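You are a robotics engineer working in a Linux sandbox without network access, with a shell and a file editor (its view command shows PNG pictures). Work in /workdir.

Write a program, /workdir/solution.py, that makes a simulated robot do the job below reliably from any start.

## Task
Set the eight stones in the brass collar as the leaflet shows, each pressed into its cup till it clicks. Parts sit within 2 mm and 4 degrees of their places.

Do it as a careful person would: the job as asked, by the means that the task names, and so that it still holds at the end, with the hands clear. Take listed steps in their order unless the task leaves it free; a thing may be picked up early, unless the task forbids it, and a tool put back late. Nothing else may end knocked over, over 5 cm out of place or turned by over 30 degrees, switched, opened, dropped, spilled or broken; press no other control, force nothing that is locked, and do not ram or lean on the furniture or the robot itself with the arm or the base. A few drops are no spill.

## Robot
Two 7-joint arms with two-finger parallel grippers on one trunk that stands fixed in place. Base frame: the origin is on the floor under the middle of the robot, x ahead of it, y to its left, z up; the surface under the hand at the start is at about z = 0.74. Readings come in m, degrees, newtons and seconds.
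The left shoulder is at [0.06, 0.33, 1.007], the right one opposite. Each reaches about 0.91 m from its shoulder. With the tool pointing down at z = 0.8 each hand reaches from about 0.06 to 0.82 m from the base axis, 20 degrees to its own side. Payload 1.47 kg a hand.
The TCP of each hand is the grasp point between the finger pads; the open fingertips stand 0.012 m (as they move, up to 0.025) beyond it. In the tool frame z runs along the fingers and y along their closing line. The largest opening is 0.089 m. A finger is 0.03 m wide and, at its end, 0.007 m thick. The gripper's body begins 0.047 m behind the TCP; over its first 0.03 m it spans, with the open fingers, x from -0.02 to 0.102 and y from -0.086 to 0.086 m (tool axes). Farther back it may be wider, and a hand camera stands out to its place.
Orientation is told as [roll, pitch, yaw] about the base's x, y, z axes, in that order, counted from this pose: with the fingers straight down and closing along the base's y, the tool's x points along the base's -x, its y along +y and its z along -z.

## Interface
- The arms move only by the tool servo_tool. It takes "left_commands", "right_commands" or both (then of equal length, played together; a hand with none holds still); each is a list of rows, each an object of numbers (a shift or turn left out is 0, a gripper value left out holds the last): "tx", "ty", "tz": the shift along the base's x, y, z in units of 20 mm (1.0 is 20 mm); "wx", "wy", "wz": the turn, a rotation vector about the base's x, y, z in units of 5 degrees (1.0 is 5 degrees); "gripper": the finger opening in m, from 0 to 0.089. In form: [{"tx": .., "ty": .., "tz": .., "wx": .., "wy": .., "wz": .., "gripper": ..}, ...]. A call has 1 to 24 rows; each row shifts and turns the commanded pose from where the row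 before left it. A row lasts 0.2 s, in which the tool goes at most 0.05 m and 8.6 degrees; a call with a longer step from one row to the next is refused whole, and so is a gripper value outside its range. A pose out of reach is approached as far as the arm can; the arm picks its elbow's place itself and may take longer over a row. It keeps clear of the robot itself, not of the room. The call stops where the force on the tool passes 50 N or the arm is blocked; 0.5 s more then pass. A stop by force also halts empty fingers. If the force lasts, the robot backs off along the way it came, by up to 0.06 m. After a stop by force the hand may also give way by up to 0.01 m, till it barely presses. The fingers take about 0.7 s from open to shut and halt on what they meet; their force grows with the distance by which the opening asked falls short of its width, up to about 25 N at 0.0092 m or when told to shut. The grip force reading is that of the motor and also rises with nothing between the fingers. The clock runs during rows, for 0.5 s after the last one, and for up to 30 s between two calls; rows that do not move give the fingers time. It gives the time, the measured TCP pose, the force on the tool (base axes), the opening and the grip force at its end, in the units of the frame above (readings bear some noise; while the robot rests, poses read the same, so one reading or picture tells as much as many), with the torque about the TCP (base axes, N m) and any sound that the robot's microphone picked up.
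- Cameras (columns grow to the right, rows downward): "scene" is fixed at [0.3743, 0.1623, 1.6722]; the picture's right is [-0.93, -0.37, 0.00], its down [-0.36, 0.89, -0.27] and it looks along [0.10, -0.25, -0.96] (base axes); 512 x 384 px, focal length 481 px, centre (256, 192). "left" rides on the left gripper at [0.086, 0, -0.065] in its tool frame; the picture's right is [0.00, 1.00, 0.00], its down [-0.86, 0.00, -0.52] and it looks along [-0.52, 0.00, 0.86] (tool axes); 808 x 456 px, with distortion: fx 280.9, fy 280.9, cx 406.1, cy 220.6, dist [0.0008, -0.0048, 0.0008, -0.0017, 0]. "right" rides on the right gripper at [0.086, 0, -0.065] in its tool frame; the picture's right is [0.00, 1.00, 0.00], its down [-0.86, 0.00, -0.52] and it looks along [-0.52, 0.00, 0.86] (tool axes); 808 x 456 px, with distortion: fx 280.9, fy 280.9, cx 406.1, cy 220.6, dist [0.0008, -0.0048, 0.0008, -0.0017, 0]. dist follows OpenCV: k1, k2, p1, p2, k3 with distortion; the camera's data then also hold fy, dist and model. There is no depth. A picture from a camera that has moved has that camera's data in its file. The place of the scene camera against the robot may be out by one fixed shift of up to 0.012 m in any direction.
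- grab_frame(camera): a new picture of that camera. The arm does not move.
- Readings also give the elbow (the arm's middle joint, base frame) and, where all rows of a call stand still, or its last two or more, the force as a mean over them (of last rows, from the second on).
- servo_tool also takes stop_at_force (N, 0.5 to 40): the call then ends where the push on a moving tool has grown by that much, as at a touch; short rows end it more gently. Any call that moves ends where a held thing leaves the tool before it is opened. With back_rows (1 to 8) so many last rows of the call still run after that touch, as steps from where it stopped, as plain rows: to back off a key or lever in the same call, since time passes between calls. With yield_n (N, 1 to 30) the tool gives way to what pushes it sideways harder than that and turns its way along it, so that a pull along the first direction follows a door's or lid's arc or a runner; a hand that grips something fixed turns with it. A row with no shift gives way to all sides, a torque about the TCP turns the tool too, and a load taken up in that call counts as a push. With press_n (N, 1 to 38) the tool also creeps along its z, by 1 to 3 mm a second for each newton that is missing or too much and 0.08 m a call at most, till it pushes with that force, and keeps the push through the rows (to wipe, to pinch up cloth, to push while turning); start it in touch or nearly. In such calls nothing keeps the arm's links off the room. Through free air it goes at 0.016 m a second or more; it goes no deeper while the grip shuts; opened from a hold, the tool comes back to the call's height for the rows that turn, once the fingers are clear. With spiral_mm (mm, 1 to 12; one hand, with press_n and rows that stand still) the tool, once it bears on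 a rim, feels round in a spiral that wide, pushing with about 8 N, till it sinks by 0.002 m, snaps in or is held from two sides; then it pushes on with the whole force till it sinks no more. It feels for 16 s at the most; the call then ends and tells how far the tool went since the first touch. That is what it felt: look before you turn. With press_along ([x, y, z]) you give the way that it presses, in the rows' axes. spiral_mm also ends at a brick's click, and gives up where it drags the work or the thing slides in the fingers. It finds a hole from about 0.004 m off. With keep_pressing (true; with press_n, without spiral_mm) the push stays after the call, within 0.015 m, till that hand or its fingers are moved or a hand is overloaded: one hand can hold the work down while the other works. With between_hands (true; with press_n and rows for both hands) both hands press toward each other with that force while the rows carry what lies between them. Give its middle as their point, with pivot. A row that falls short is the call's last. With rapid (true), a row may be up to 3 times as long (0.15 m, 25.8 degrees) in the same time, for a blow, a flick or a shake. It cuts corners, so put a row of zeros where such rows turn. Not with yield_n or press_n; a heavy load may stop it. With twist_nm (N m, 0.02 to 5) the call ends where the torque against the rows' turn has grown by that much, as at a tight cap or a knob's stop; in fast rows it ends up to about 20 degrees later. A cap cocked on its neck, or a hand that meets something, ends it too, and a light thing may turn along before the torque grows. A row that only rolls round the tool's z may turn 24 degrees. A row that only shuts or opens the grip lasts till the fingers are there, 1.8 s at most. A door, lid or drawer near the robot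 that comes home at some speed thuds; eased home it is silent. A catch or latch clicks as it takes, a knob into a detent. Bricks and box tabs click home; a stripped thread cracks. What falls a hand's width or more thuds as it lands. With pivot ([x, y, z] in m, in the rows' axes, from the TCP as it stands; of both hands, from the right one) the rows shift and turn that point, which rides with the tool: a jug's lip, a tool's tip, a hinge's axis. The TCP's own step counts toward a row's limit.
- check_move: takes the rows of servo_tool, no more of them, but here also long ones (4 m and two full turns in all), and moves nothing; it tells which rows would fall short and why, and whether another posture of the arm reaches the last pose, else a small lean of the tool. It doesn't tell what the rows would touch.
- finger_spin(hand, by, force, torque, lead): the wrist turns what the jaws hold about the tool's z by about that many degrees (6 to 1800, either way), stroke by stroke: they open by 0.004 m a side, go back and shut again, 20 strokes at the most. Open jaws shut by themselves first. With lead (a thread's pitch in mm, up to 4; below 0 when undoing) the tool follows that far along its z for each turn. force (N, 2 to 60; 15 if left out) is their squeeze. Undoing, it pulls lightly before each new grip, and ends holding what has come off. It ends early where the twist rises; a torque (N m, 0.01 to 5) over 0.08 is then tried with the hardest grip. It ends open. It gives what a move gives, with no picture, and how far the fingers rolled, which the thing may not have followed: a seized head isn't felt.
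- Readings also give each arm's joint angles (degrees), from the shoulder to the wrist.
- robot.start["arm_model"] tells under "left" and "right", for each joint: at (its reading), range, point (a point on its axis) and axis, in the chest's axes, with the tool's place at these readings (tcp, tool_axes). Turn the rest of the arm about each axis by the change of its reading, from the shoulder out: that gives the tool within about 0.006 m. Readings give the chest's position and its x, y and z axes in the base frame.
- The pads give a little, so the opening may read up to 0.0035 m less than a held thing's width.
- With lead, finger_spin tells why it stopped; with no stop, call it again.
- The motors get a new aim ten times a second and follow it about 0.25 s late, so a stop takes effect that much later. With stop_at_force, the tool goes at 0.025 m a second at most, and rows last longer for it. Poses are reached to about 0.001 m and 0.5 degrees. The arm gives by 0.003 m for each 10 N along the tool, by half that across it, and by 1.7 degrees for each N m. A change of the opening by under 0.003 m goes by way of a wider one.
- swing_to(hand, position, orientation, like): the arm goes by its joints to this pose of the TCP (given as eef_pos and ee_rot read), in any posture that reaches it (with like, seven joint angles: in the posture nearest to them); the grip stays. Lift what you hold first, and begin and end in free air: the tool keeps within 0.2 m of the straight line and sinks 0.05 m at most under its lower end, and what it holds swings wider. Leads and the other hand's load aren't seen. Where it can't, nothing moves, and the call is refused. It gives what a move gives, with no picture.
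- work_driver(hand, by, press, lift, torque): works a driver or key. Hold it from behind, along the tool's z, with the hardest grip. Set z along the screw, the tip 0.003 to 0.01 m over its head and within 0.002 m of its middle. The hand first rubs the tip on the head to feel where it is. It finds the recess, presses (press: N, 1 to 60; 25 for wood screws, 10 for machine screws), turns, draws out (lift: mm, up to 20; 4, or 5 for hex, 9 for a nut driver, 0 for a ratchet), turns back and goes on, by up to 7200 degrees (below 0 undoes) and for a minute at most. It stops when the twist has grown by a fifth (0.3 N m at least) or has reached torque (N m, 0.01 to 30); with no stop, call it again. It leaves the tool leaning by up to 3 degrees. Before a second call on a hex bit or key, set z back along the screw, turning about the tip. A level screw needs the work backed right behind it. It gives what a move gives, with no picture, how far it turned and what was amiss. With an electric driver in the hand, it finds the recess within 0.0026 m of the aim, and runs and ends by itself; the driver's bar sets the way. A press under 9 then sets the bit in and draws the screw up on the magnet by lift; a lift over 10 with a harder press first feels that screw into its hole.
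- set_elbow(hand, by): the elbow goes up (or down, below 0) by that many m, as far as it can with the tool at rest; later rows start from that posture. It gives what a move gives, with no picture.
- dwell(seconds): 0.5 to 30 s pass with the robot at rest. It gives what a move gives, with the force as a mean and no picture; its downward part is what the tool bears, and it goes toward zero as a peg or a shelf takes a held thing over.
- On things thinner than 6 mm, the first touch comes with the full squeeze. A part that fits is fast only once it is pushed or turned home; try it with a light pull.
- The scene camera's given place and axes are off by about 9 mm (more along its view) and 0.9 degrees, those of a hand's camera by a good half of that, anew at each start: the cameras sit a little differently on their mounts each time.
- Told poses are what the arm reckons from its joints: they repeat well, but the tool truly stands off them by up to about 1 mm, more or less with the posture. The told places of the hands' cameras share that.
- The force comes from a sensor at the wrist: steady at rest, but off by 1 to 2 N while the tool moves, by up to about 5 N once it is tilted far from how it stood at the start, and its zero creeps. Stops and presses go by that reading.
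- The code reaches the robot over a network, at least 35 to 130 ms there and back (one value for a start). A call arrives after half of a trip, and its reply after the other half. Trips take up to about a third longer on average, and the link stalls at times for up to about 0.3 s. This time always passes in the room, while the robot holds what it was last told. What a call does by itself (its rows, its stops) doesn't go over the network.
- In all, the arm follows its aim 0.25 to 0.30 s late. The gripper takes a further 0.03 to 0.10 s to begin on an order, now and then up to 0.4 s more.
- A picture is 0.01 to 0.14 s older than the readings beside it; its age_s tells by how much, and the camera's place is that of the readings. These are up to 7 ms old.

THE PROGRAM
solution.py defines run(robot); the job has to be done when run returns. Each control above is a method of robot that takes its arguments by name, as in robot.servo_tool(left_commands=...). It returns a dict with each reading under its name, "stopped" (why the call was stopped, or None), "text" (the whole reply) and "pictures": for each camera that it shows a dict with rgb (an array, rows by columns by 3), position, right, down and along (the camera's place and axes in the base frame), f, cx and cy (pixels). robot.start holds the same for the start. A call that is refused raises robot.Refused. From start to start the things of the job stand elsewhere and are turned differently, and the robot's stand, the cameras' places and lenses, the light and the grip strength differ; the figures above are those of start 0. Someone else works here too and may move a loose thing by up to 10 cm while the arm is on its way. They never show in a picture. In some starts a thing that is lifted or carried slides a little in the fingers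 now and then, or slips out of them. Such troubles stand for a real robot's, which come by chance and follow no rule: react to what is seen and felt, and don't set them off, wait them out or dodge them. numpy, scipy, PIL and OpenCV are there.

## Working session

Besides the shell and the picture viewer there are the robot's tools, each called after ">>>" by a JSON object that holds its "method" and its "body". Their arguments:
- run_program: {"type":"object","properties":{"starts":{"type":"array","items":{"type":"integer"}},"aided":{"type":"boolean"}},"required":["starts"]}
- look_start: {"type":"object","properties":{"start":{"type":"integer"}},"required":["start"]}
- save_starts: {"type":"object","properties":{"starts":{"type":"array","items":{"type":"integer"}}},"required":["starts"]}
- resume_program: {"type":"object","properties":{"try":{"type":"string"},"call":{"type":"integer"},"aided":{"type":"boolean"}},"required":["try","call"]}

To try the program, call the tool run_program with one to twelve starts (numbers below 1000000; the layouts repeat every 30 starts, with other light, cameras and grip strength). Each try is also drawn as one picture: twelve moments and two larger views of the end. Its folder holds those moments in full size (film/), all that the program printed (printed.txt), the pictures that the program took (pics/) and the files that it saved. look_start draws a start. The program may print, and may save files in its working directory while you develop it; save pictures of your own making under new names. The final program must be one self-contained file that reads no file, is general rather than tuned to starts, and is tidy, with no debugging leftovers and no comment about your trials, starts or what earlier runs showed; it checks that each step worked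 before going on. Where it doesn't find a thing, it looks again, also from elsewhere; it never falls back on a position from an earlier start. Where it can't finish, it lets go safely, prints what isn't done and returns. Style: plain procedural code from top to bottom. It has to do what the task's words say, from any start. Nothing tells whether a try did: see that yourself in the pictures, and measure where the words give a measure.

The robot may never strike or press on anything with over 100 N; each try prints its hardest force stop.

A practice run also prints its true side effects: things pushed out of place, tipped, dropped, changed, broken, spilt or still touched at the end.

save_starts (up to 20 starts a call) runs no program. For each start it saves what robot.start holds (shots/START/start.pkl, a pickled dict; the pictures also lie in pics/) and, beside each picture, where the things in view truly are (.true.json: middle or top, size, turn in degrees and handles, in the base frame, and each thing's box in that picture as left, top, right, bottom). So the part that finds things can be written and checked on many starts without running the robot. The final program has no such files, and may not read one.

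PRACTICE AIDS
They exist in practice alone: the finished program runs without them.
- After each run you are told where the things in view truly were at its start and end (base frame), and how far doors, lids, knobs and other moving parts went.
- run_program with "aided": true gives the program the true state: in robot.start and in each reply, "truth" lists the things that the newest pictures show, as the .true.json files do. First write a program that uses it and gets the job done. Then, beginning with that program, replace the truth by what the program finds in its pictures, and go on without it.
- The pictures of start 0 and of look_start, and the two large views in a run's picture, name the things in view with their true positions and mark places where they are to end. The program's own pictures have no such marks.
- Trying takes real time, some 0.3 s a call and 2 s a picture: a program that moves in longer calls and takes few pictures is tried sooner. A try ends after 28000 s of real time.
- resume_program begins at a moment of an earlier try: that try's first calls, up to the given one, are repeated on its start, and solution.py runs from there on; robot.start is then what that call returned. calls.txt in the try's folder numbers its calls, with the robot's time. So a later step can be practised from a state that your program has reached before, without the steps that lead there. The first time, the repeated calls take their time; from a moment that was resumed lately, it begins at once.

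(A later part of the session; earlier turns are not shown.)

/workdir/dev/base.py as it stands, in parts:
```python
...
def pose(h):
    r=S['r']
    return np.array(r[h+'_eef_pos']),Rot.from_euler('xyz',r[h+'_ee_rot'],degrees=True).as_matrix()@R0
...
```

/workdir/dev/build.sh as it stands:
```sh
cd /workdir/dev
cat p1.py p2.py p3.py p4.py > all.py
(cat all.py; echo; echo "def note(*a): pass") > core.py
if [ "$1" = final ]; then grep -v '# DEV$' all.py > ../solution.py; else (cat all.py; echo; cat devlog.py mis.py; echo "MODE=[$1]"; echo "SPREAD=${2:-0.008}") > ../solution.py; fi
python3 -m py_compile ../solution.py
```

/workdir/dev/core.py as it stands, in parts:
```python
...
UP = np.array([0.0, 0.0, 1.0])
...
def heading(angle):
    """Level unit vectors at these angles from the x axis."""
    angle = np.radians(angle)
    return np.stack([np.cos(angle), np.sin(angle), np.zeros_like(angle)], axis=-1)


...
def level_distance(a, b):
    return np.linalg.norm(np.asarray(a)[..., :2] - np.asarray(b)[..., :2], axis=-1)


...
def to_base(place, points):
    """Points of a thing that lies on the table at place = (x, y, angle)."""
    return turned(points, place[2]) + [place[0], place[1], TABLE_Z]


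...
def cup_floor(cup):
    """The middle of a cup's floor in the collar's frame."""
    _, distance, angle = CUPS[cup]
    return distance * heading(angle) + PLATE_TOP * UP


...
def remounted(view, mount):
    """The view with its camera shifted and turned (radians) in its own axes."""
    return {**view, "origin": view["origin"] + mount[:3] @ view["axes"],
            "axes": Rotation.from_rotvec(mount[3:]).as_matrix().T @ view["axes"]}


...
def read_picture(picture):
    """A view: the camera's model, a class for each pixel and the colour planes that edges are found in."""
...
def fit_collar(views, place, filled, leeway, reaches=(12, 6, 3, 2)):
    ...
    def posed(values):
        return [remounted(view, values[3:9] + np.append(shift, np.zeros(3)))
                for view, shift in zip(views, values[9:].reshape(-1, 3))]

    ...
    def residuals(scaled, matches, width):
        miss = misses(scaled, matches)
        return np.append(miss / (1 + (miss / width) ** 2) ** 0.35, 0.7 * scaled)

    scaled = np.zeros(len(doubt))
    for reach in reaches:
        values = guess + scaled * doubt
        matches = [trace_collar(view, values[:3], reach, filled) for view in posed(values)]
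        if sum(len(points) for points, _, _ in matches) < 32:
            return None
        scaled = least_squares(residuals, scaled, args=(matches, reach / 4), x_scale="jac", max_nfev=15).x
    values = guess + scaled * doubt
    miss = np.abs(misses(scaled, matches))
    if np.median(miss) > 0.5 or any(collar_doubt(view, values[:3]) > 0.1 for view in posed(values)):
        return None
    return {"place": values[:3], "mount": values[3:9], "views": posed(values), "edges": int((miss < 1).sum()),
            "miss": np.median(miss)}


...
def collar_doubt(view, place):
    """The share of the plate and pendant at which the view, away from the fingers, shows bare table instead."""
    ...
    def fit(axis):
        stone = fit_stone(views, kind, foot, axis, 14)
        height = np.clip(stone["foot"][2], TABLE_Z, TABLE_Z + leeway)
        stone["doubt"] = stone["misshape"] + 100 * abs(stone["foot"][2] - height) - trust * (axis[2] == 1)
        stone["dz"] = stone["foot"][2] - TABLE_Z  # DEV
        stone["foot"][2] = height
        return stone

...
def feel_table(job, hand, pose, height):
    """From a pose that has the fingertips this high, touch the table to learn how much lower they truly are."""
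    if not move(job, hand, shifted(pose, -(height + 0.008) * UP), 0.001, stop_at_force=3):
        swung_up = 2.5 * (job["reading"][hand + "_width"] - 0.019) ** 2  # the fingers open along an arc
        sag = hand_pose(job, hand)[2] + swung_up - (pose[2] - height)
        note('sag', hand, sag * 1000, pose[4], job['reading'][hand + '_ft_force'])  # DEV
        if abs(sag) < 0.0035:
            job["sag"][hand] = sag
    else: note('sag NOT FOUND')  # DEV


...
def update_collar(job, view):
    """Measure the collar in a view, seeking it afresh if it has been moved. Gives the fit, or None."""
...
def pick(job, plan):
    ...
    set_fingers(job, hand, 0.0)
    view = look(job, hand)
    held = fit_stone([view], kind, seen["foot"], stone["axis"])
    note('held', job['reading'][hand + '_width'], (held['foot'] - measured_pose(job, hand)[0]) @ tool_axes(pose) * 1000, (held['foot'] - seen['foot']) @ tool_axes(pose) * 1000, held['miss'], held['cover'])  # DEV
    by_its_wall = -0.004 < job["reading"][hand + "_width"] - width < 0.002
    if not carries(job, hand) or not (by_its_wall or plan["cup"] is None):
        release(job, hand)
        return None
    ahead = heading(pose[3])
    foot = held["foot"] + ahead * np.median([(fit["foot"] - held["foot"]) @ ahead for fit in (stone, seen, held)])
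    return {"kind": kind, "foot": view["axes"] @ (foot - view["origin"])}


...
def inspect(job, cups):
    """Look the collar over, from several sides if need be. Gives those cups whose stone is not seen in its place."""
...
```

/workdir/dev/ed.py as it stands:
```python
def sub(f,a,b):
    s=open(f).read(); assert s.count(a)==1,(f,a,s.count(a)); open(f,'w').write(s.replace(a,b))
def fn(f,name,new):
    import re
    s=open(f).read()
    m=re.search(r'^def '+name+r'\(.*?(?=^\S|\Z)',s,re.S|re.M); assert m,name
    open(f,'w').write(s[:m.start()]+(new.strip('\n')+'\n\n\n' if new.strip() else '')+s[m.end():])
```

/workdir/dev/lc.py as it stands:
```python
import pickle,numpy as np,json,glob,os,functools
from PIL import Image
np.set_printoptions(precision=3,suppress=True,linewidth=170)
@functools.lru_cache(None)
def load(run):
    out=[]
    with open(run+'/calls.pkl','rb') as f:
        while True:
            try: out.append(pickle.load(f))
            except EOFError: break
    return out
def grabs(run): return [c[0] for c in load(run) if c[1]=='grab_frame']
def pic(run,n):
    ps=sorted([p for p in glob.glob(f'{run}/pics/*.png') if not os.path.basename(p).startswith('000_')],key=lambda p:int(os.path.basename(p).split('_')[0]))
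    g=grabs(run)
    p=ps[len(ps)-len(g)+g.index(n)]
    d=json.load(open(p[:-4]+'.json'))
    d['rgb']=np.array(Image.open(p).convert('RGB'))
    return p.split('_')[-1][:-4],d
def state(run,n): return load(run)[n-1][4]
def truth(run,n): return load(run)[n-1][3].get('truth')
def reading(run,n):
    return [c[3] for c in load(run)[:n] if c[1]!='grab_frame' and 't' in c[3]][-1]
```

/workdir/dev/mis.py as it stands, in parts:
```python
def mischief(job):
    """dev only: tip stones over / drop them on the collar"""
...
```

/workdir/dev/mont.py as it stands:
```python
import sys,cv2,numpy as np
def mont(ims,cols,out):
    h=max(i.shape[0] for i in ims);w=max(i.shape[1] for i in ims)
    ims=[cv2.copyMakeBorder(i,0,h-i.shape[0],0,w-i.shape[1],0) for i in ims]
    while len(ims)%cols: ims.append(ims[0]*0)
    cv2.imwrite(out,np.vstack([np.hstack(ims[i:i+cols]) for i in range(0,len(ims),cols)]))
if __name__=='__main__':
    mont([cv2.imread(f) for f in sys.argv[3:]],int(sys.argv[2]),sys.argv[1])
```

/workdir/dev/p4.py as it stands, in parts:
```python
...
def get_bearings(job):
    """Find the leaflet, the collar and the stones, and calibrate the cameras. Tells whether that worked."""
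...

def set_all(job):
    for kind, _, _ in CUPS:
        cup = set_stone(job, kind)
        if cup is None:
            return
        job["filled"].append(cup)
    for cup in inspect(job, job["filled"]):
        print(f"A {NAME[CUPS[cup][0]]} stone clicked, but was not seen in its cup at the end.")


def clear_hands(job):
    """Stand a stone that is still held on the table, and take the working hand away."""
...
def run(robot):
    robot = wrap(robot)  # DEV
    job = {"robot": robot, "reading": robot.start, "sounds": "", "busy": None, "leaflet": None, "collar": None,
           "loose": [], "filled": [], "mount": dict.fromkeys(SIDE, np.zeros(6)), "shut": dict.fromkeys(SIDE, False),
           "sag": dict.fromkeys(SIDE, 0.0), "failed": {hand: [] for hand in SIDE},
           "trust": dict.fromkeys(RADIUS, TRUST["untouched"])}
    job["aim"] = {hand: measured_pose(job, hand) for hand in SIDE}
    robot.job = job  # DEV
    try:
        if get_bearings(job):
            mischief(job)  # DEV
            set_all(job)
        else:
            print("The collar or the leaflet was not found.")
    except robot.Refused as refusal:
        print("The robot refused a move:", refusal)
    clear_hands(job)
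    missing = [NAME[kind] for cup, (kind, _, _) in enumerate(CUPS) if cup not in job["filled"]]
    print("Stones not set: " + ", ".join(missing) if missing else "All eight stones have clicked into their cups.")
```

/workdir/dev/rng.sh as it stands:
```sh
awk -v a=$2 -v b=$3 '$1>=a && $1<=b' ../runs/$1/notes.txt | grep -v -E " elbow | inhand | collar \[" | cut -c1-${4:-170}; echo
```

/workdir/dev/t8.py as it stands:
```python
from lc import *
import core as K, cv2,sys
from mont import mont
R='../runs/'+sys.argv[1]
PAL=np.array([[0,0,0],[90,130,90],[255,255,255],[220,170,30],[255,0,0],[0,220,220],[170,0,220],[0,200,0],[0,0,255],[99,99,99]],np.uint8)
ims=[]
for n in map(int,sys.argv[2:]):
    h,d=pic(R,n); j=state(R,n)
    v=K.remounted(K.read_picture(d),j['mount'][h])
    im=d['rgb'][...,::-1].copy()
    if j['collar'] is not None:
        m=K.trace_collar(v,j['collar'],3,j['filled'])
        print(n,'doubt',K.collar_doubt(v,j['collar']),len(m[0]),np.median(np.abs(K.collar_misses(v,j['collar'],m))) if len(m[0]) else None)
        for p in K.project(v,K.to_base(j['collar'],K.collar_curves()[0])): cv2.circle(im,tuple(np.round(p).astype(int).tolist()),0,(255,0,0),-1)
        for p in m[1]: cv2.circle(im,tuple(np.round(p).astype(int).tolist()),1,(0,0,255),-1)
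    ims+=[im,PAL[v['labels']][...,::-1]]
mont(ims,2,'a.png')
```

```bash
cd /workdir/dev; cat > dz.py <<'E'
import glob,re,sys,numpy as np
for R in sorted(glob.glob('../runs/'+sys.argv[1])):
    out={'left':[],'right':[]}
    for l in open(f'{R}/notes.txt'):
        w=l.split()
        if w[1]=='PLAN': kind,hand,cup=w[2:5];tilt=float(w[5][1:])
        if w[1]=='lie': dz=float(w[6])
        if w[1]=='low': low=float(w[2][1:])
        if w[1]=='sag' and w[2]!='NOT': sag=float(w[3])
        if w[1]=='held':
            a=re.findall(r'\[(.*?)\]',l);hx=float(a[1].split()[0]);out[hand].append(f'{kind[0]} s{sag:+.1f} dz{dz:+.1f} x{low:+.1f},{low+hx:+.1f}')
        if w[1]=='press' and 'snap' in l: out[hand][-1]+=" p%+.1f"%float(re.findall(r'\[(.*?)\]',l)[0].split()[2])
    for h in out: print(R[12:],h[0],' | '.join(out[h]))
E
python3 dz.py '020_*'; sh rng.sh 020_start45 396 445 | cut -c1-200;  sh rng.sh 020_start48 51 70 | cut -c1-200
```

```text
start45 l r s-2.9 dz-1.6 x+0.9,+0.8 p+1.3 | t s-2.2 dz-1.1 x+0.7,+0.6 p+0.9 | t s-3.3 dz-2.1 x+1.4,+1.6 p+1.8 | p s-1.7 dz-0.2 x+0.1,+0.3 p+0.1 | p s-2.5 dz-0.9 x+1.0,+0.5 p-0.2 | g s-2.9 dz-1.6 x+2.7,+2.7 | g s-2.6 dz-1.6 x+2.0,+1.9 p+0.4 | b s-2.7 dz-0.9 x+0.8,+0.5 | b s-2.7 dz-1.2 x+0.6,+0.3 p+1.7
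start45 r p s-0.1 dz-0.5 x+0.0,+0.0 | g s-0.3 dz-0.4 x-0.1,-0.0
start47 l p s-0.5 dz-0.1 x+0.2,+0.2 p+0.4 | g s-0.8 dz-0.0 x+0.4,-0.2 p+0.4 | g s-0.8 dz+0.0 x+3.6,-2.7 | b s-0.6 dz-0.5 x+0.4,+0.1 p+0.7
start47 r r s-0.7 dz+0.4 x-0.5,-0.6 p-0.1 | t s-0.5 dz+0.2 x-0.2,-0.1 p+0.2 | t s-0.6 dz+0.5 x-0.4,-0.3 p-0.7 | p s-0.5 dz+0.6 x-0.5,-0.4 p-0.4 | g s-0.7 dz+0.6 x-0.5,-0.7 p-0.0
start48 l r s-0.6 dz-0.9 x+0.7,+0.6 p-0.2 | t s-0.9 dz-0.8 x+1.4,+0.8 p-0.0 | t s-0.7 dz-0.7 x+0.7,+0.7 p+0.4 | p s-0.9 dz-0.5 x+0.9,+0.9 p+0.2 | p s-0.6 dz-1.0 x+0.9,+0.9 p-0.2 | g s-0.8 dz-0.5 x+0.5,+0.4 p+0.1 | g s-0.9 dz+0.0 x+0.4,+0.5 p-1.2 | b s-0.9 dz-0.5 x+0.5,+0.5 p+0.6
start48 r r s-0.0 dz-0.4 x+0.4,+0.2 | t s-0.1 dz+0.3 x-0.3,-0.2
start49 l t s-1.6 dz-0.0 x+0.1,+0.1 p+0.2 | p s-1.4 dz+0.3 x-0.1,+0.2 p-0.9 | g s-0.7 dz+0.5 x-0.4,-0.3 p+0.1 | g s-1.7 dz-0.4 x+0.8,+0.4 p+0.7 | b s-1.0 dz-0.3 x+0.5,+0.2 p+0.1
start49 r r s+0.5 dz-0.2 x+0.4,+0.4 p+0.5 | t s+0.1 dz-0.4 x+0.4,+0.1 p+0.2 | p s+0.5 dz+0.0 x+0.1,-0.0 p+0.1
start56 l t s+0.2 dz-0.2 x+0.1,+0.4 p+0.9 | p s+0.2 dz-0.5 x-0.2,+0.0 p+0.4 | g s+0.2 dz-0.3 x+0.1,+0.1 p+0.7 | g s+0.1 dz-0.8 x+0.6,+0.5 p+0.6 | b s+0.1 dz-0.4 x-0.1,+0.0 p+0.1
start56 r r s-0.3 dz-0.5 x+0.1,+0.3 p+0.5 | t s-0.3 dz+0.0 x+0.3,+0.3 p+0.1 | p s-0.2 dz-0.0 x-0.4,-0.2 p-0.0
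start57 l t s-0.4 dz+0.1 x+0.0,-0.1 p-0.3 | p s-0.5 dz+0.1 x+0.0,+0.3 p-0.3 | g s-0.2 dz+0.3 x+0.2,-0.1 p+0.3 | b s-0.5 dz+0.0 x+0.0,-0.1 p+0.3
start57 r r s-0.3 dz-0.8 x+0.4,+0.2 | r s-0.2 dz-0.4 x-0.0,+0.2 p+0.8 | t s-0.1 dz-0.3 x+0.1,+0.3 p+0.3 | p s-0.0 dz-0.4 x+0.2,+0.7 p+0.3 | g s-0.2 dz-0.4 x-0.1,-0.0 p+0.4
start58 l t s-0.2 dz-0.9 x+0.6,+0.5 p+0.2 | p s-0.2 dz-0.3 x+0.9,+0.5 p-0.5 | g s-0.0 dz-0.7 x+0.9,+1.0 p+0.1 | b s-0.2 dz-0.4 x+0.5,+0.4 p+0.4
start58 r r s+0.1 dz-0.1 x-0.1,-0.2 p-0.1 | t s-0.1 dz-0.2 x+0.2,+0.1 p+0.3 | p s+0.1 dz+0.4 x-0.2,-0.1 p-0.0 | g s-0.2 dz-0.0 x-0.1,-0.1 p+0.3
start59 l t s-0.2 dz-0.3 x-0.4,+0.2 p+0.3 | p s-0.3 dz-0.6 x-0.1,-0.1 p-0.1 | g s-0.3 dz-0.5 x+0.4,+0.3 p+0.1 | b s-0.1 dz-0.0 x+0.6,+0.5 p+0.9
start59 r r s-0.0 dz-0.3 x+0.2,+0.3 p+0.6 | t s-0.0 dz-0.4 x+0.3,+0.3 p+0.4 | p s-0.1 dz-0.4 x+0.3,+0.5 p+0.3 | g s-0.0 dz-0.4 x-0.1,+0.0 p+0.2
399 low [0.812 0.364 0.] 0.388 0.95
400    ! servo_tool [stopped in row 11 (left hand): the force on the tool changed by as much as was asked; the commanded pose now lies on the row's line, as far along as 
400 sag left -2.7 0. [-0.5 0.5 -0.1]
405 held 0.02 [0.04 -0.513 27.3] [-0.282 -0.271 0.] 0.459 0.892
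413 collar NOT FOUND
417    ! servo_tool [stopped in row 11 (left hand): the force on the tool changed by as much as was asked; the commanded pose now lies on the row's line, as far along as 
420 FAILED insert missed
424 collar NOT FOUND
424 PLAN blue left 7 [0. 0.007 0.005 0.5] 1.4 [0.686 0.287 0.77 37.6 0.] [0.493 0.207 0.772 67.2 0.]
433 lie [[[0. 0. 1.0] 0.241 -1.2 0.361] [[-0. -0. -1.0] 0.272 -4.3 0.7]] 0.933
433 PLAN blue left 7 [0. 0.007 0.005 0.5] 1.4 [0.686 0.287 0.77 37.7 0.] [0.493 0.207 0.772 67.2 0.]
437 low [0.596 0.047 0.] 0.296 0.958
438    ! servo_tool [stopped in row 12 (left hand): the force on the tool changed by as much as was asked; the commanded pose now lies on the row's line, as far along as 
438 sag left -2.7 0. [-0.2 0.2 -0.1]
443 held 0.02 [7.0 -0.58 27.4] [-0.271 -0.94 0.] 0.436 0.958

51 held 0.026 [-0.143 -0.123 27.5] [-0.188 -0.249 0.] 0.417 0.975
54    ! servo_tool [stopped in row 10 (right hand): the force on the tool changed by as much as was asked; the commanded pose now lies on the row's line, as far along as 
61 collar NOT FOUND
61 PLAN red left 0 [0. 0. 0.005 0.] 0.33 [0.58 -0.059 0.77 35.1 0.] [0.43 0.217 0.772 52.1 0.]
```

```bash
cd /workdir/dev; rm -f a.png; python3 t8.py 020_start45 413 424; grep -A3 "^443 held" ../runs/020_start45/notes.txt
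```

```text
413 doubt 0.010416666666666666 89 1.2499999999999971
424 doubt 0.0 0 None
443 held 0.02 [7.0 -0.58 27.4] [-0.271 -0.94 0.] 0.436 0.958
448 collar [518.3 85.3 103.9] [-0.009 0.429 -0.655 -1.7 0.452 0.153] 134 0.24
448 inhand 0 0 0 to cup [-0.815 1.2 31.6]
451 collar [518.6 85.1 103.9] [0.024 0.417 -0.671 -1.1 -0.752 -0.585] 106 0.24
```

View /workdir/dev/a.png

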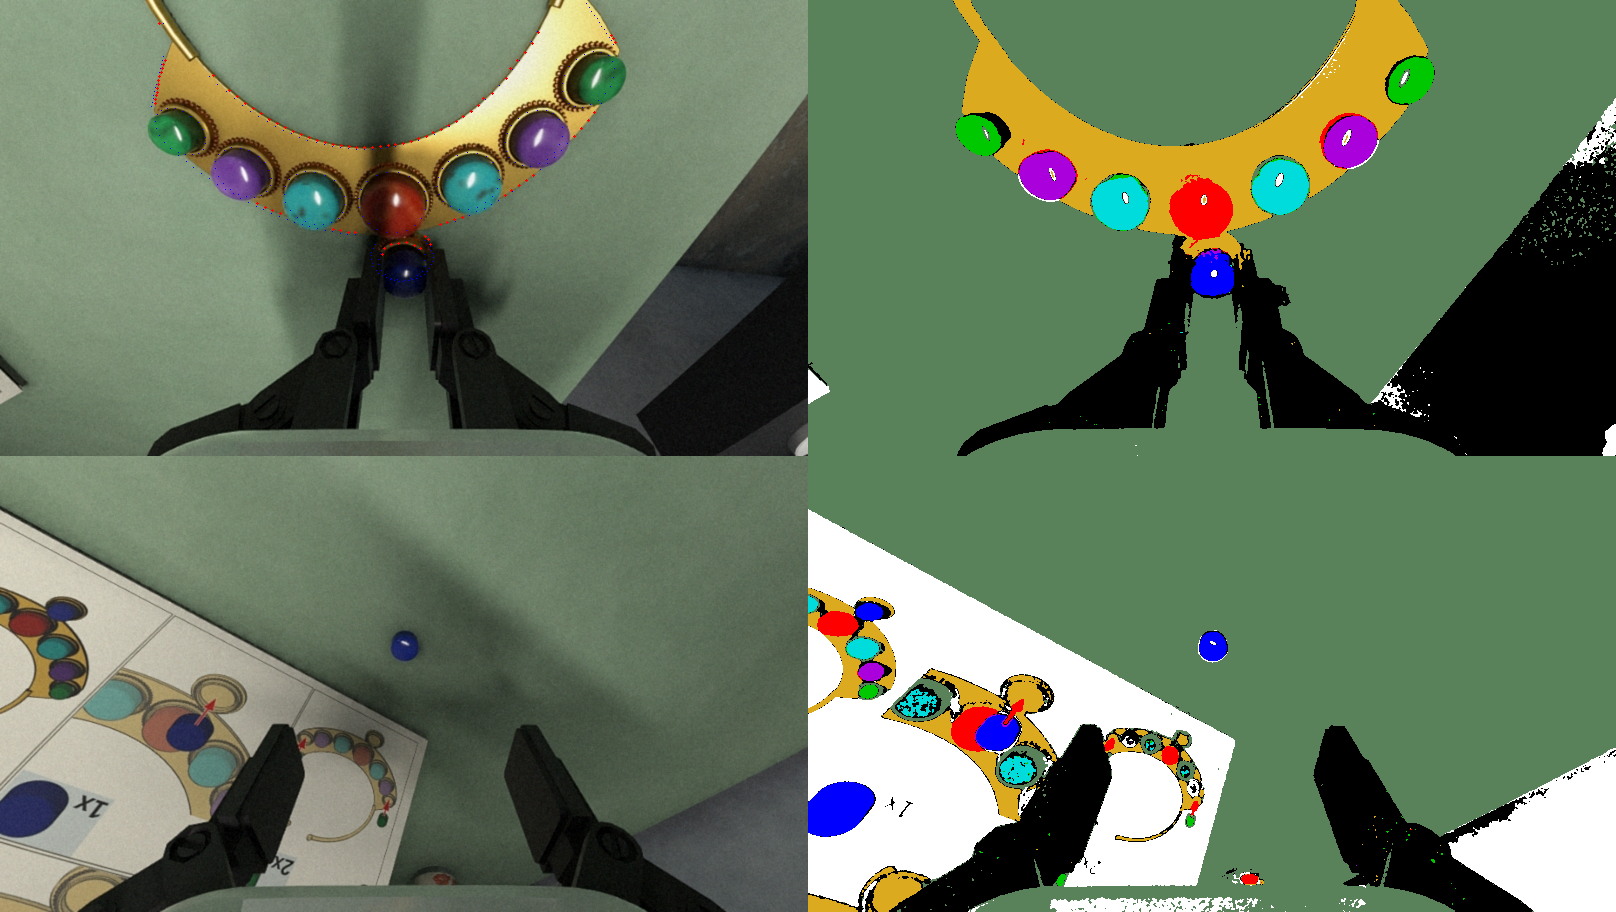

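```bash
cd /workdir/dev; cat > dbg.py <<'E'
from lc import *
import core as K,sys,inspect
src=inspect.getsource(K.fit_collar).replace("    if np.median(miss) > 0.5 or","    print('  fit',values[:3]*[1000,1000,1],values[3:9]*1000,len(miss),np.median(miss),[collar_doubt(view, values[:3]) for view in posed(values)])\n    if np.median(miss) > 0.5 or").replace("        if sum(len(points)","        print('   r',reach,values[:3]*[1000,1000,1],values[3:9]*1000,len(matches[0][0]))\n        if sum(len(points)")
exec(src,K.__dict__)
R='../runs/'+sys.argv[1];n=int(sys.argv[2])
h,d=pic(R,n);j=dict(state(R,n));v=K.remounted(K.read_picture(d),j['mount'][h])
print(j['collar'],j['filled']);K.update_collar(j,v)
E
python3 dbg.py 020_start45 413; grep " collar \| cal " ../runs/020_start45/notes.txt | cut -c1-140
```

```text
[  0.519   0.086 103.944] [0, 1, 2, 3, 4, 5, 6]
   r 12 [518.657  85.616 103.944] [0. 0. 0. 0. 0. 0.] 97
   r 6 [518.135  86.123 104.007] [-0.024  0.014 -0.081 -8.818 -2.065 -0.917] 96
   r 3 [518.037  85.994 104.037] [-0.03   0.044 -0.117 -7.502 -1.218 -0.187] 103
   r 2 [518.272  85.601 104.099] [-0.02   0.092 -0.151 -3.509 -1.693 -0.041] 103
  fit [518.261  85.436 104.111] [-0.022  0.113 -0.167 -1.776 -1.213  0.347] 103 0.5913539939127302 [np.float64(0.020833333333333332)]
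   r 12 [518.  84. 104.] [0. 0. 0. 0. 0. 0.] 96
   r 6 [518.062  86.072 104.04 ] [ 0.     0.046 -0.075 -8.116 -1.536 -1.004] 96
   r 3 [517.988  86.013 104.074] [ 0.001  0.065 -0.105 -7.43  -0.773 -0.524] 104
   r 2 [518.304  85.6   104.18 ] [ 0.001  0.095 -0.152 -3.298 -1.104 -0.707] 102
  fit [518.189  85.433 104.179] [ 0.001  0.106 -0.171 -1.835 -0.324 -0.212] 102 0.5625797595472107 [np.float64(0.010416666666666666)]
19 cal left 3 [513.6 83.0 103.1] [0.367 3.2 -9.5 -11.3 2.8 1.9] 924 0.249 [0.409 0.17 0.404]
32 cal right 3 [514.2 81.8 103.7] [0.739 5.6 -6.0 -5.7 6.4 -11.9] 905 0.252 [0.197 0.12 0.16]
62 collar [514.1 83.1 103.3] [-0.053 0.131 -0.297 0.108 -0.993 -3.2] 233 0.253
65 collar [513.8 83.2 103.2] [-0.017 0.217 -0.343 0.244 -1.3 -1.4] 210 0.281
74 collar [514.8 83.5 102.8] [0.032 0.028 -0.128 -0.572 -0.047 -2.4] 271 0.247
98 collar [514.5 83.0 102.7] [0.012 0.006 0.04 0.484 -1.5 -1.8] 209 0.253
101 collar [514.4 82.9 102.7] [0.003 0.089 -0.13 0.852 -2.6 -1.8] 166 0.286
108 collar [514.9 83.1 102.7] [0.008 0.169 -0.325 -0.195 -0.867 -0.577] 215 0.25
130 collar [514.7 83.9 102.7] [-0.044 0.427 -0.536 0.608 0.335 0.552] 186 0.265
133 collar [514.6 83.7 102.8] [0.008 0.541 -0.64 1.9 -1.2 -0.32] 140 0.273
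142 collar [515.6 84.3 102.6] [0.003 0.244 -0.394 0.198 0.42 -0.66] 185 0.258
167 collar [516.3 83.3 102.6] [0.063 -0.02 0.056 1.1 -2.7 -2.3] 189 0.26
170 collar [516.1 83.3 102.6] [-0.006 -0.041 0.079 2.0 -3.4 -2.2] 153 0.231
181 collar [515.8 83.4 102.5] [-0.018 0.072 -0.1 0.898 -2.2 -1.9] 190 0.224
214 collar [515.2 82.5 102.8] [0.061 -0.387 0.631 1.2 -0.94 1.8] 162 0.257
246 collar [516.6 83.6 102.6] [0.083 -0.023 0.138 5.3 -0.168 -1.8] 161 0.268
249 collar [516.8 83.8 102.5] [0.011 -0.033 0.072 6.5 -1.0 -1.2] 141 0.28
257 collar [516.8 84.1 102.7] [0.018 0.021 -0.051 5.1 -2.6 -0.33] 166 0.3
283 collar [515.6 83.3 102.7] [-0.003 0.2 -0.181 -1.0 -0.463 -0.453] 98 0.243
286 collar [515.7 83.3 102.6] [0.002 0.105 -0.175 -0.684 -1.2 -1.4] 51 0.199
299 collar [517.2 83.1 103.1] [0.063 0.043 -0.179 -0.315 -2.6 1.4] 185 0.246
348 collar [517.6 82.8 103.5] [-0.012 -0.172 0.892 -1.1 -1.7 2.2] 78 0.24
375 collar [518.4 84.1 103.4] [0.072 0.065 -0.183 5.0 -3.2 -2.9] 141 0.283
378 collar [518.4 84.1 103.4] [0.003 0.017 -0.02 5.5 -3.1 -2.3] 116 0.291
385 collar [519.8 85.1 103.7] [0.089 0.017 -0.043 4.7 -4.2 -0.396] 147 0.286
410 collar [518.7 85.6 103.9] [-0.055 0.04 -0.132 -3.5 -3.6 -0.7] 109 0.442
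413 collar NOT FOUND
424 collar NOT FOUND
448 collar [518.3 85.3 103.9] [-0.009 0.429 -0.655 -1.7 0.452 0.153] 134 0.24
451 collar [518.6 85.1 103.9] [0.024 0.417 -0.671 -1.1 -0.752 -0.585] 106 0.24
459 collar [518.3 85.5 103.8] [-0.018 0.295 -0.519 -0.738 -0.747 -1.2] 121 0.216
462 collar [518.0 85.6 103.7] [-0.009 0.161 -0.239 0.337 1.0 -0.237] 169 0.241
```

```bash
cd /workdir/dev; python3 - <<'E'
from ed import sub
sub('p2.py','np.median(miss) > 0.5 or','np.median(miss) > 0.7 or')
sub('p4.py','''    ahead = heading(pose[3])
    foot = held["foot"] + ahead * np.median([(fit["foot"] - held["foot"]) @ ahead for fit in (stone, seen, held)])
''','''    # The fingers hide much of the stone, so the earlier looks count too for its place across them.
    ahead = [(fit["foot"] - held["foot"]) @ heading(pose[3]) for fit in (stone, seen, held)]
    foot = held["foot"] + heading(pose[3]) * (ahead[0] + np.median(ahead)) / 2
''')
sub('p3.py','-(height + 0.008) * UP','-(height + 0.011) * UP')
sub('p3.py','        if abs(sag) < 0.0035:','        if sag < 0.0035:')
E
sh build.sh; cat > wp.py <<'E'
from lc import *
import core as K,sys,re
from multiprocessing import Pool
def one(R):
    out=[];rnd=np.random.default_rng(len(R)+int(R[-2:]))
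    L=open(R+'/notes.txt').read().split('\n')
    for l,l2 in zip(L,L[1:]):
        w=l.split()
        if w[1]!='collar' or 'inhand' not in l2: continue
        n=int(w[0]);a=re.findall(r'\[(.*?)\]',l);place=np.array(a[0].split(),float)*[.001,.001,1]
        h,d=pic(R,n);j=dict(state(R,n));v=K.remounted(K.read_picture(d),j['mount'][h])
        s=rnd.choice([.005,.01,.02,.05]);j['collar']=place+np.r_[s*K.heading(rnd.uniform(0,360))[:2],rnd.normal()*s*200]
        f=K.update_collar(j,v)
        e=None if f is None else max(K.level_distance(K.to_base(f['place'],K.cup_floor(c)),K.to_base(place,K.cup_floor(c))) for c in range(8) if c not in j['filled'])*1000
        out.append((R[8:],n,s,e,f and f['miss'],f and f['edges']))
    return out
with Pool(2) as p: O=sum(p.map(one,sorted(glob.glob('../runs/020_*'))),[])
print(len(O),'none',sum(o[3] is None for o in O))
for o in O:
    if o[3] is None or o[3]>.8: print(o)
E
time python3 wp.py
```

```text
129 none 2
('020_start45', 286, np.float64(0.005), None, None, None)
('020_start45', 448, np.float64(0.01), np.float64(1.2261189946064495), np.float64(0.24524914349229077), 134)
('020_start47', 361, np.float64(0.005), np.float64(0.872747873305316), np.float64(0.25503674187400793), 105)
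('020_start48', 205, np.float64(0.005), np.float64(1.183920312999682), np.float64(0.29441758227433434), 150)
('020_start48', 238, np.float64(0.01), np.float64(0.8562905630762238), np.float64(0.2652066467369536), 169)
('020_start48', 278, np.float64(0.01), np.float64(1.0002585089856526), np.float64(0.28393560692305), 160)
('020_start48', 355, np.float64(0.01), np.float64(0.9802982478335264), np.float64(0.3382547614866415), 131)
('020_start49', 72, np.float64(0.01), np.float64(1.3409102769249732), np.float64(0.34993742050772536), 210)
('020_start49', 107, np.float64(0.02), np.float64(2.3735456052957087), np.float64(0.22334427894837583), 195)
('020_start49', 228, np.float64(0.02), np.float64(1.3912170996704112), np.float64(0.2541477642603582), 164)
('020_start49', 231, np.float64(0.01), np.float64(1.7392871956261629), np.float64(0.2726211730685366), 132)
('020_start56', 146, np.float64(0.02), np.float64(1.3642658604219358), np.float64(0.25162655312619514), 227)
('020_start56', 225, np.float64(0.01), np.float64(1.2288366358613902), np.float64(0.30167946067430074), 185)
('020_start56', 302, np.float64(0.05), None, None, None)
('020_start57', 211, np.float64(0.005), np.float64(0.8338445086625048), np.float64(0.4411183028128943), 188)
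('020_start57', 248, np.float64(0.01), np.float64(0.8331701943462667), np.float64(0.2731267950503356), 190)
('020_start58', 64, np.float64(0.005), np.float64(1.5346911827303604), np.float64(0.30154701626607106), 224)
('020_start58', 105, np.float64(0.01), np.float64(1.0552114031731146), np.float64(0.24035537247956282), 229)
('020_start58', 236, np.float64(0.01), np.float64(0.8065944009689852), np.float64(0.2901609780701622), 143)
('020_start59', 66, np.float64(0.01), np.float64(0.9531290155370045), np.float64(0.27472854174280265), 225)
('020_start59', 184, np.float64(0.01), np.float64(1.3031306267977298), np.float64(0.25688882079926556), 219)
real	1m8.578s
user	1m44.766s
sys	0m2.050s
```

```bash
cd /workdir/dev; python3 - <<'E'
from ed import sub
sub('p4.py','''    try:
        if get_bearings(job):
            mischief(job)  # DEV
            set_all(job)
        else:
            print("The collar or the leaflet was not found.")
    except robot.Refused as refusal:
        print("The robot refused a move:", refusal)
    clear_hands(job)
''','''    for step in (set_all, clear_hands):
        try:
            step(job)
        except robot.Refused as refusal:
            print("The robot refused a move:", refusal)
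''')
sub('p4.py','''def set_all(job):
    for kind''','''def set_all(job):
    """Set the stones in the leaflet's order, and look the finished collar over."""
    if not get_bearings(job):
        print("The collar or the leaflet was not found.")
        return
    mischief(job)  # DEV
    for kind''')
E
sh build.sh; sed -n '/^def pick/,/^def put_down/p' p4.py
```

```text
def pick(job, plan):
    """Take the planned stone. Gives its foot in the camera's frame, or None if it is not in the hand."""
    hand, stone, pose, kind = plan["hand"], plan["stone"], plan["pick"], plan["stone"]["kind"]
    width = 2 * RADIUS[kind]
    forget(job, stone)
    if not (travel(job, hand, shifted(pose, CARRY_HEIGHT * UP), width + PICK_GAP)
            and move(job, hand, pose, 0.005, stop_at_force=5)):
        return None
    view = look(job, hand)
    seen = fit_stone([view], kind, stone["foot"], stone["axis"])
    sight = unit(stone["foot"] - view["origin"])
    aside = np.cross(sight, np.cross(seen["foot"] - stone["foot"], sight))
    note('low', (seen['foot'] - stone['foot']) @ tool_axes(pose) * 1000, seen['miss'], seen['cover'])  # DEV
    if seen["cover"] < 0.4 or np.linalg.norm(aside) > 0.003:
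        return None
    if not on_collar(job, stone) and finger_clearance(pose[None], width, width + PICK_GAP, collar_discs(job))[0] > 0.01:
        feel_table(job, hand, pose, plan["grip"][2])
    pose = shifted(pose, [*aside[:2], job["sag"][hand]])
    move(job, hand, pose, 0.003)
    settle(job, hand, pose, 0.0007)
    set_fingers(job, hand, width + 0.004)
    set_fingers(job, hand, 0.0)
    view = look(job, hand)
    held = fit_stone([view], kind, seen["foot"], stone["axis"])
    note('held', job['reading'][hand + '_width'], (held['foot'] - measured_pose(job, hand)[0]) @ tool_axes(pose) * 1000, (held['foot'] - seen['foot']) @ tool_axes(pose) * 1000, held['miss'], held['cover'])  # DEV
    by_its_wall = -0.004 < job["reading"][hand + "_width"] - width < 0.002
    if not carries(job, hand) or not (by_its_wall or plan["cup"] is None):
        release(job, hand)
        return None
    # The fingers hide much of the stone, so the earlier looks count too for its place across them.
    ahead = [(fit["foot"] - held["foot"]) @ heading(pose[3]) for fit in (stone, seen, held)]
    foot = held["foot"] + heading(pose[3]) * (ahead[0] + np.median(ahead)) / 2
    return {"kind": kind, "foot": view["axes"] @ (foot - view["origin"])}


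def put_down(job, hand, pose):
```

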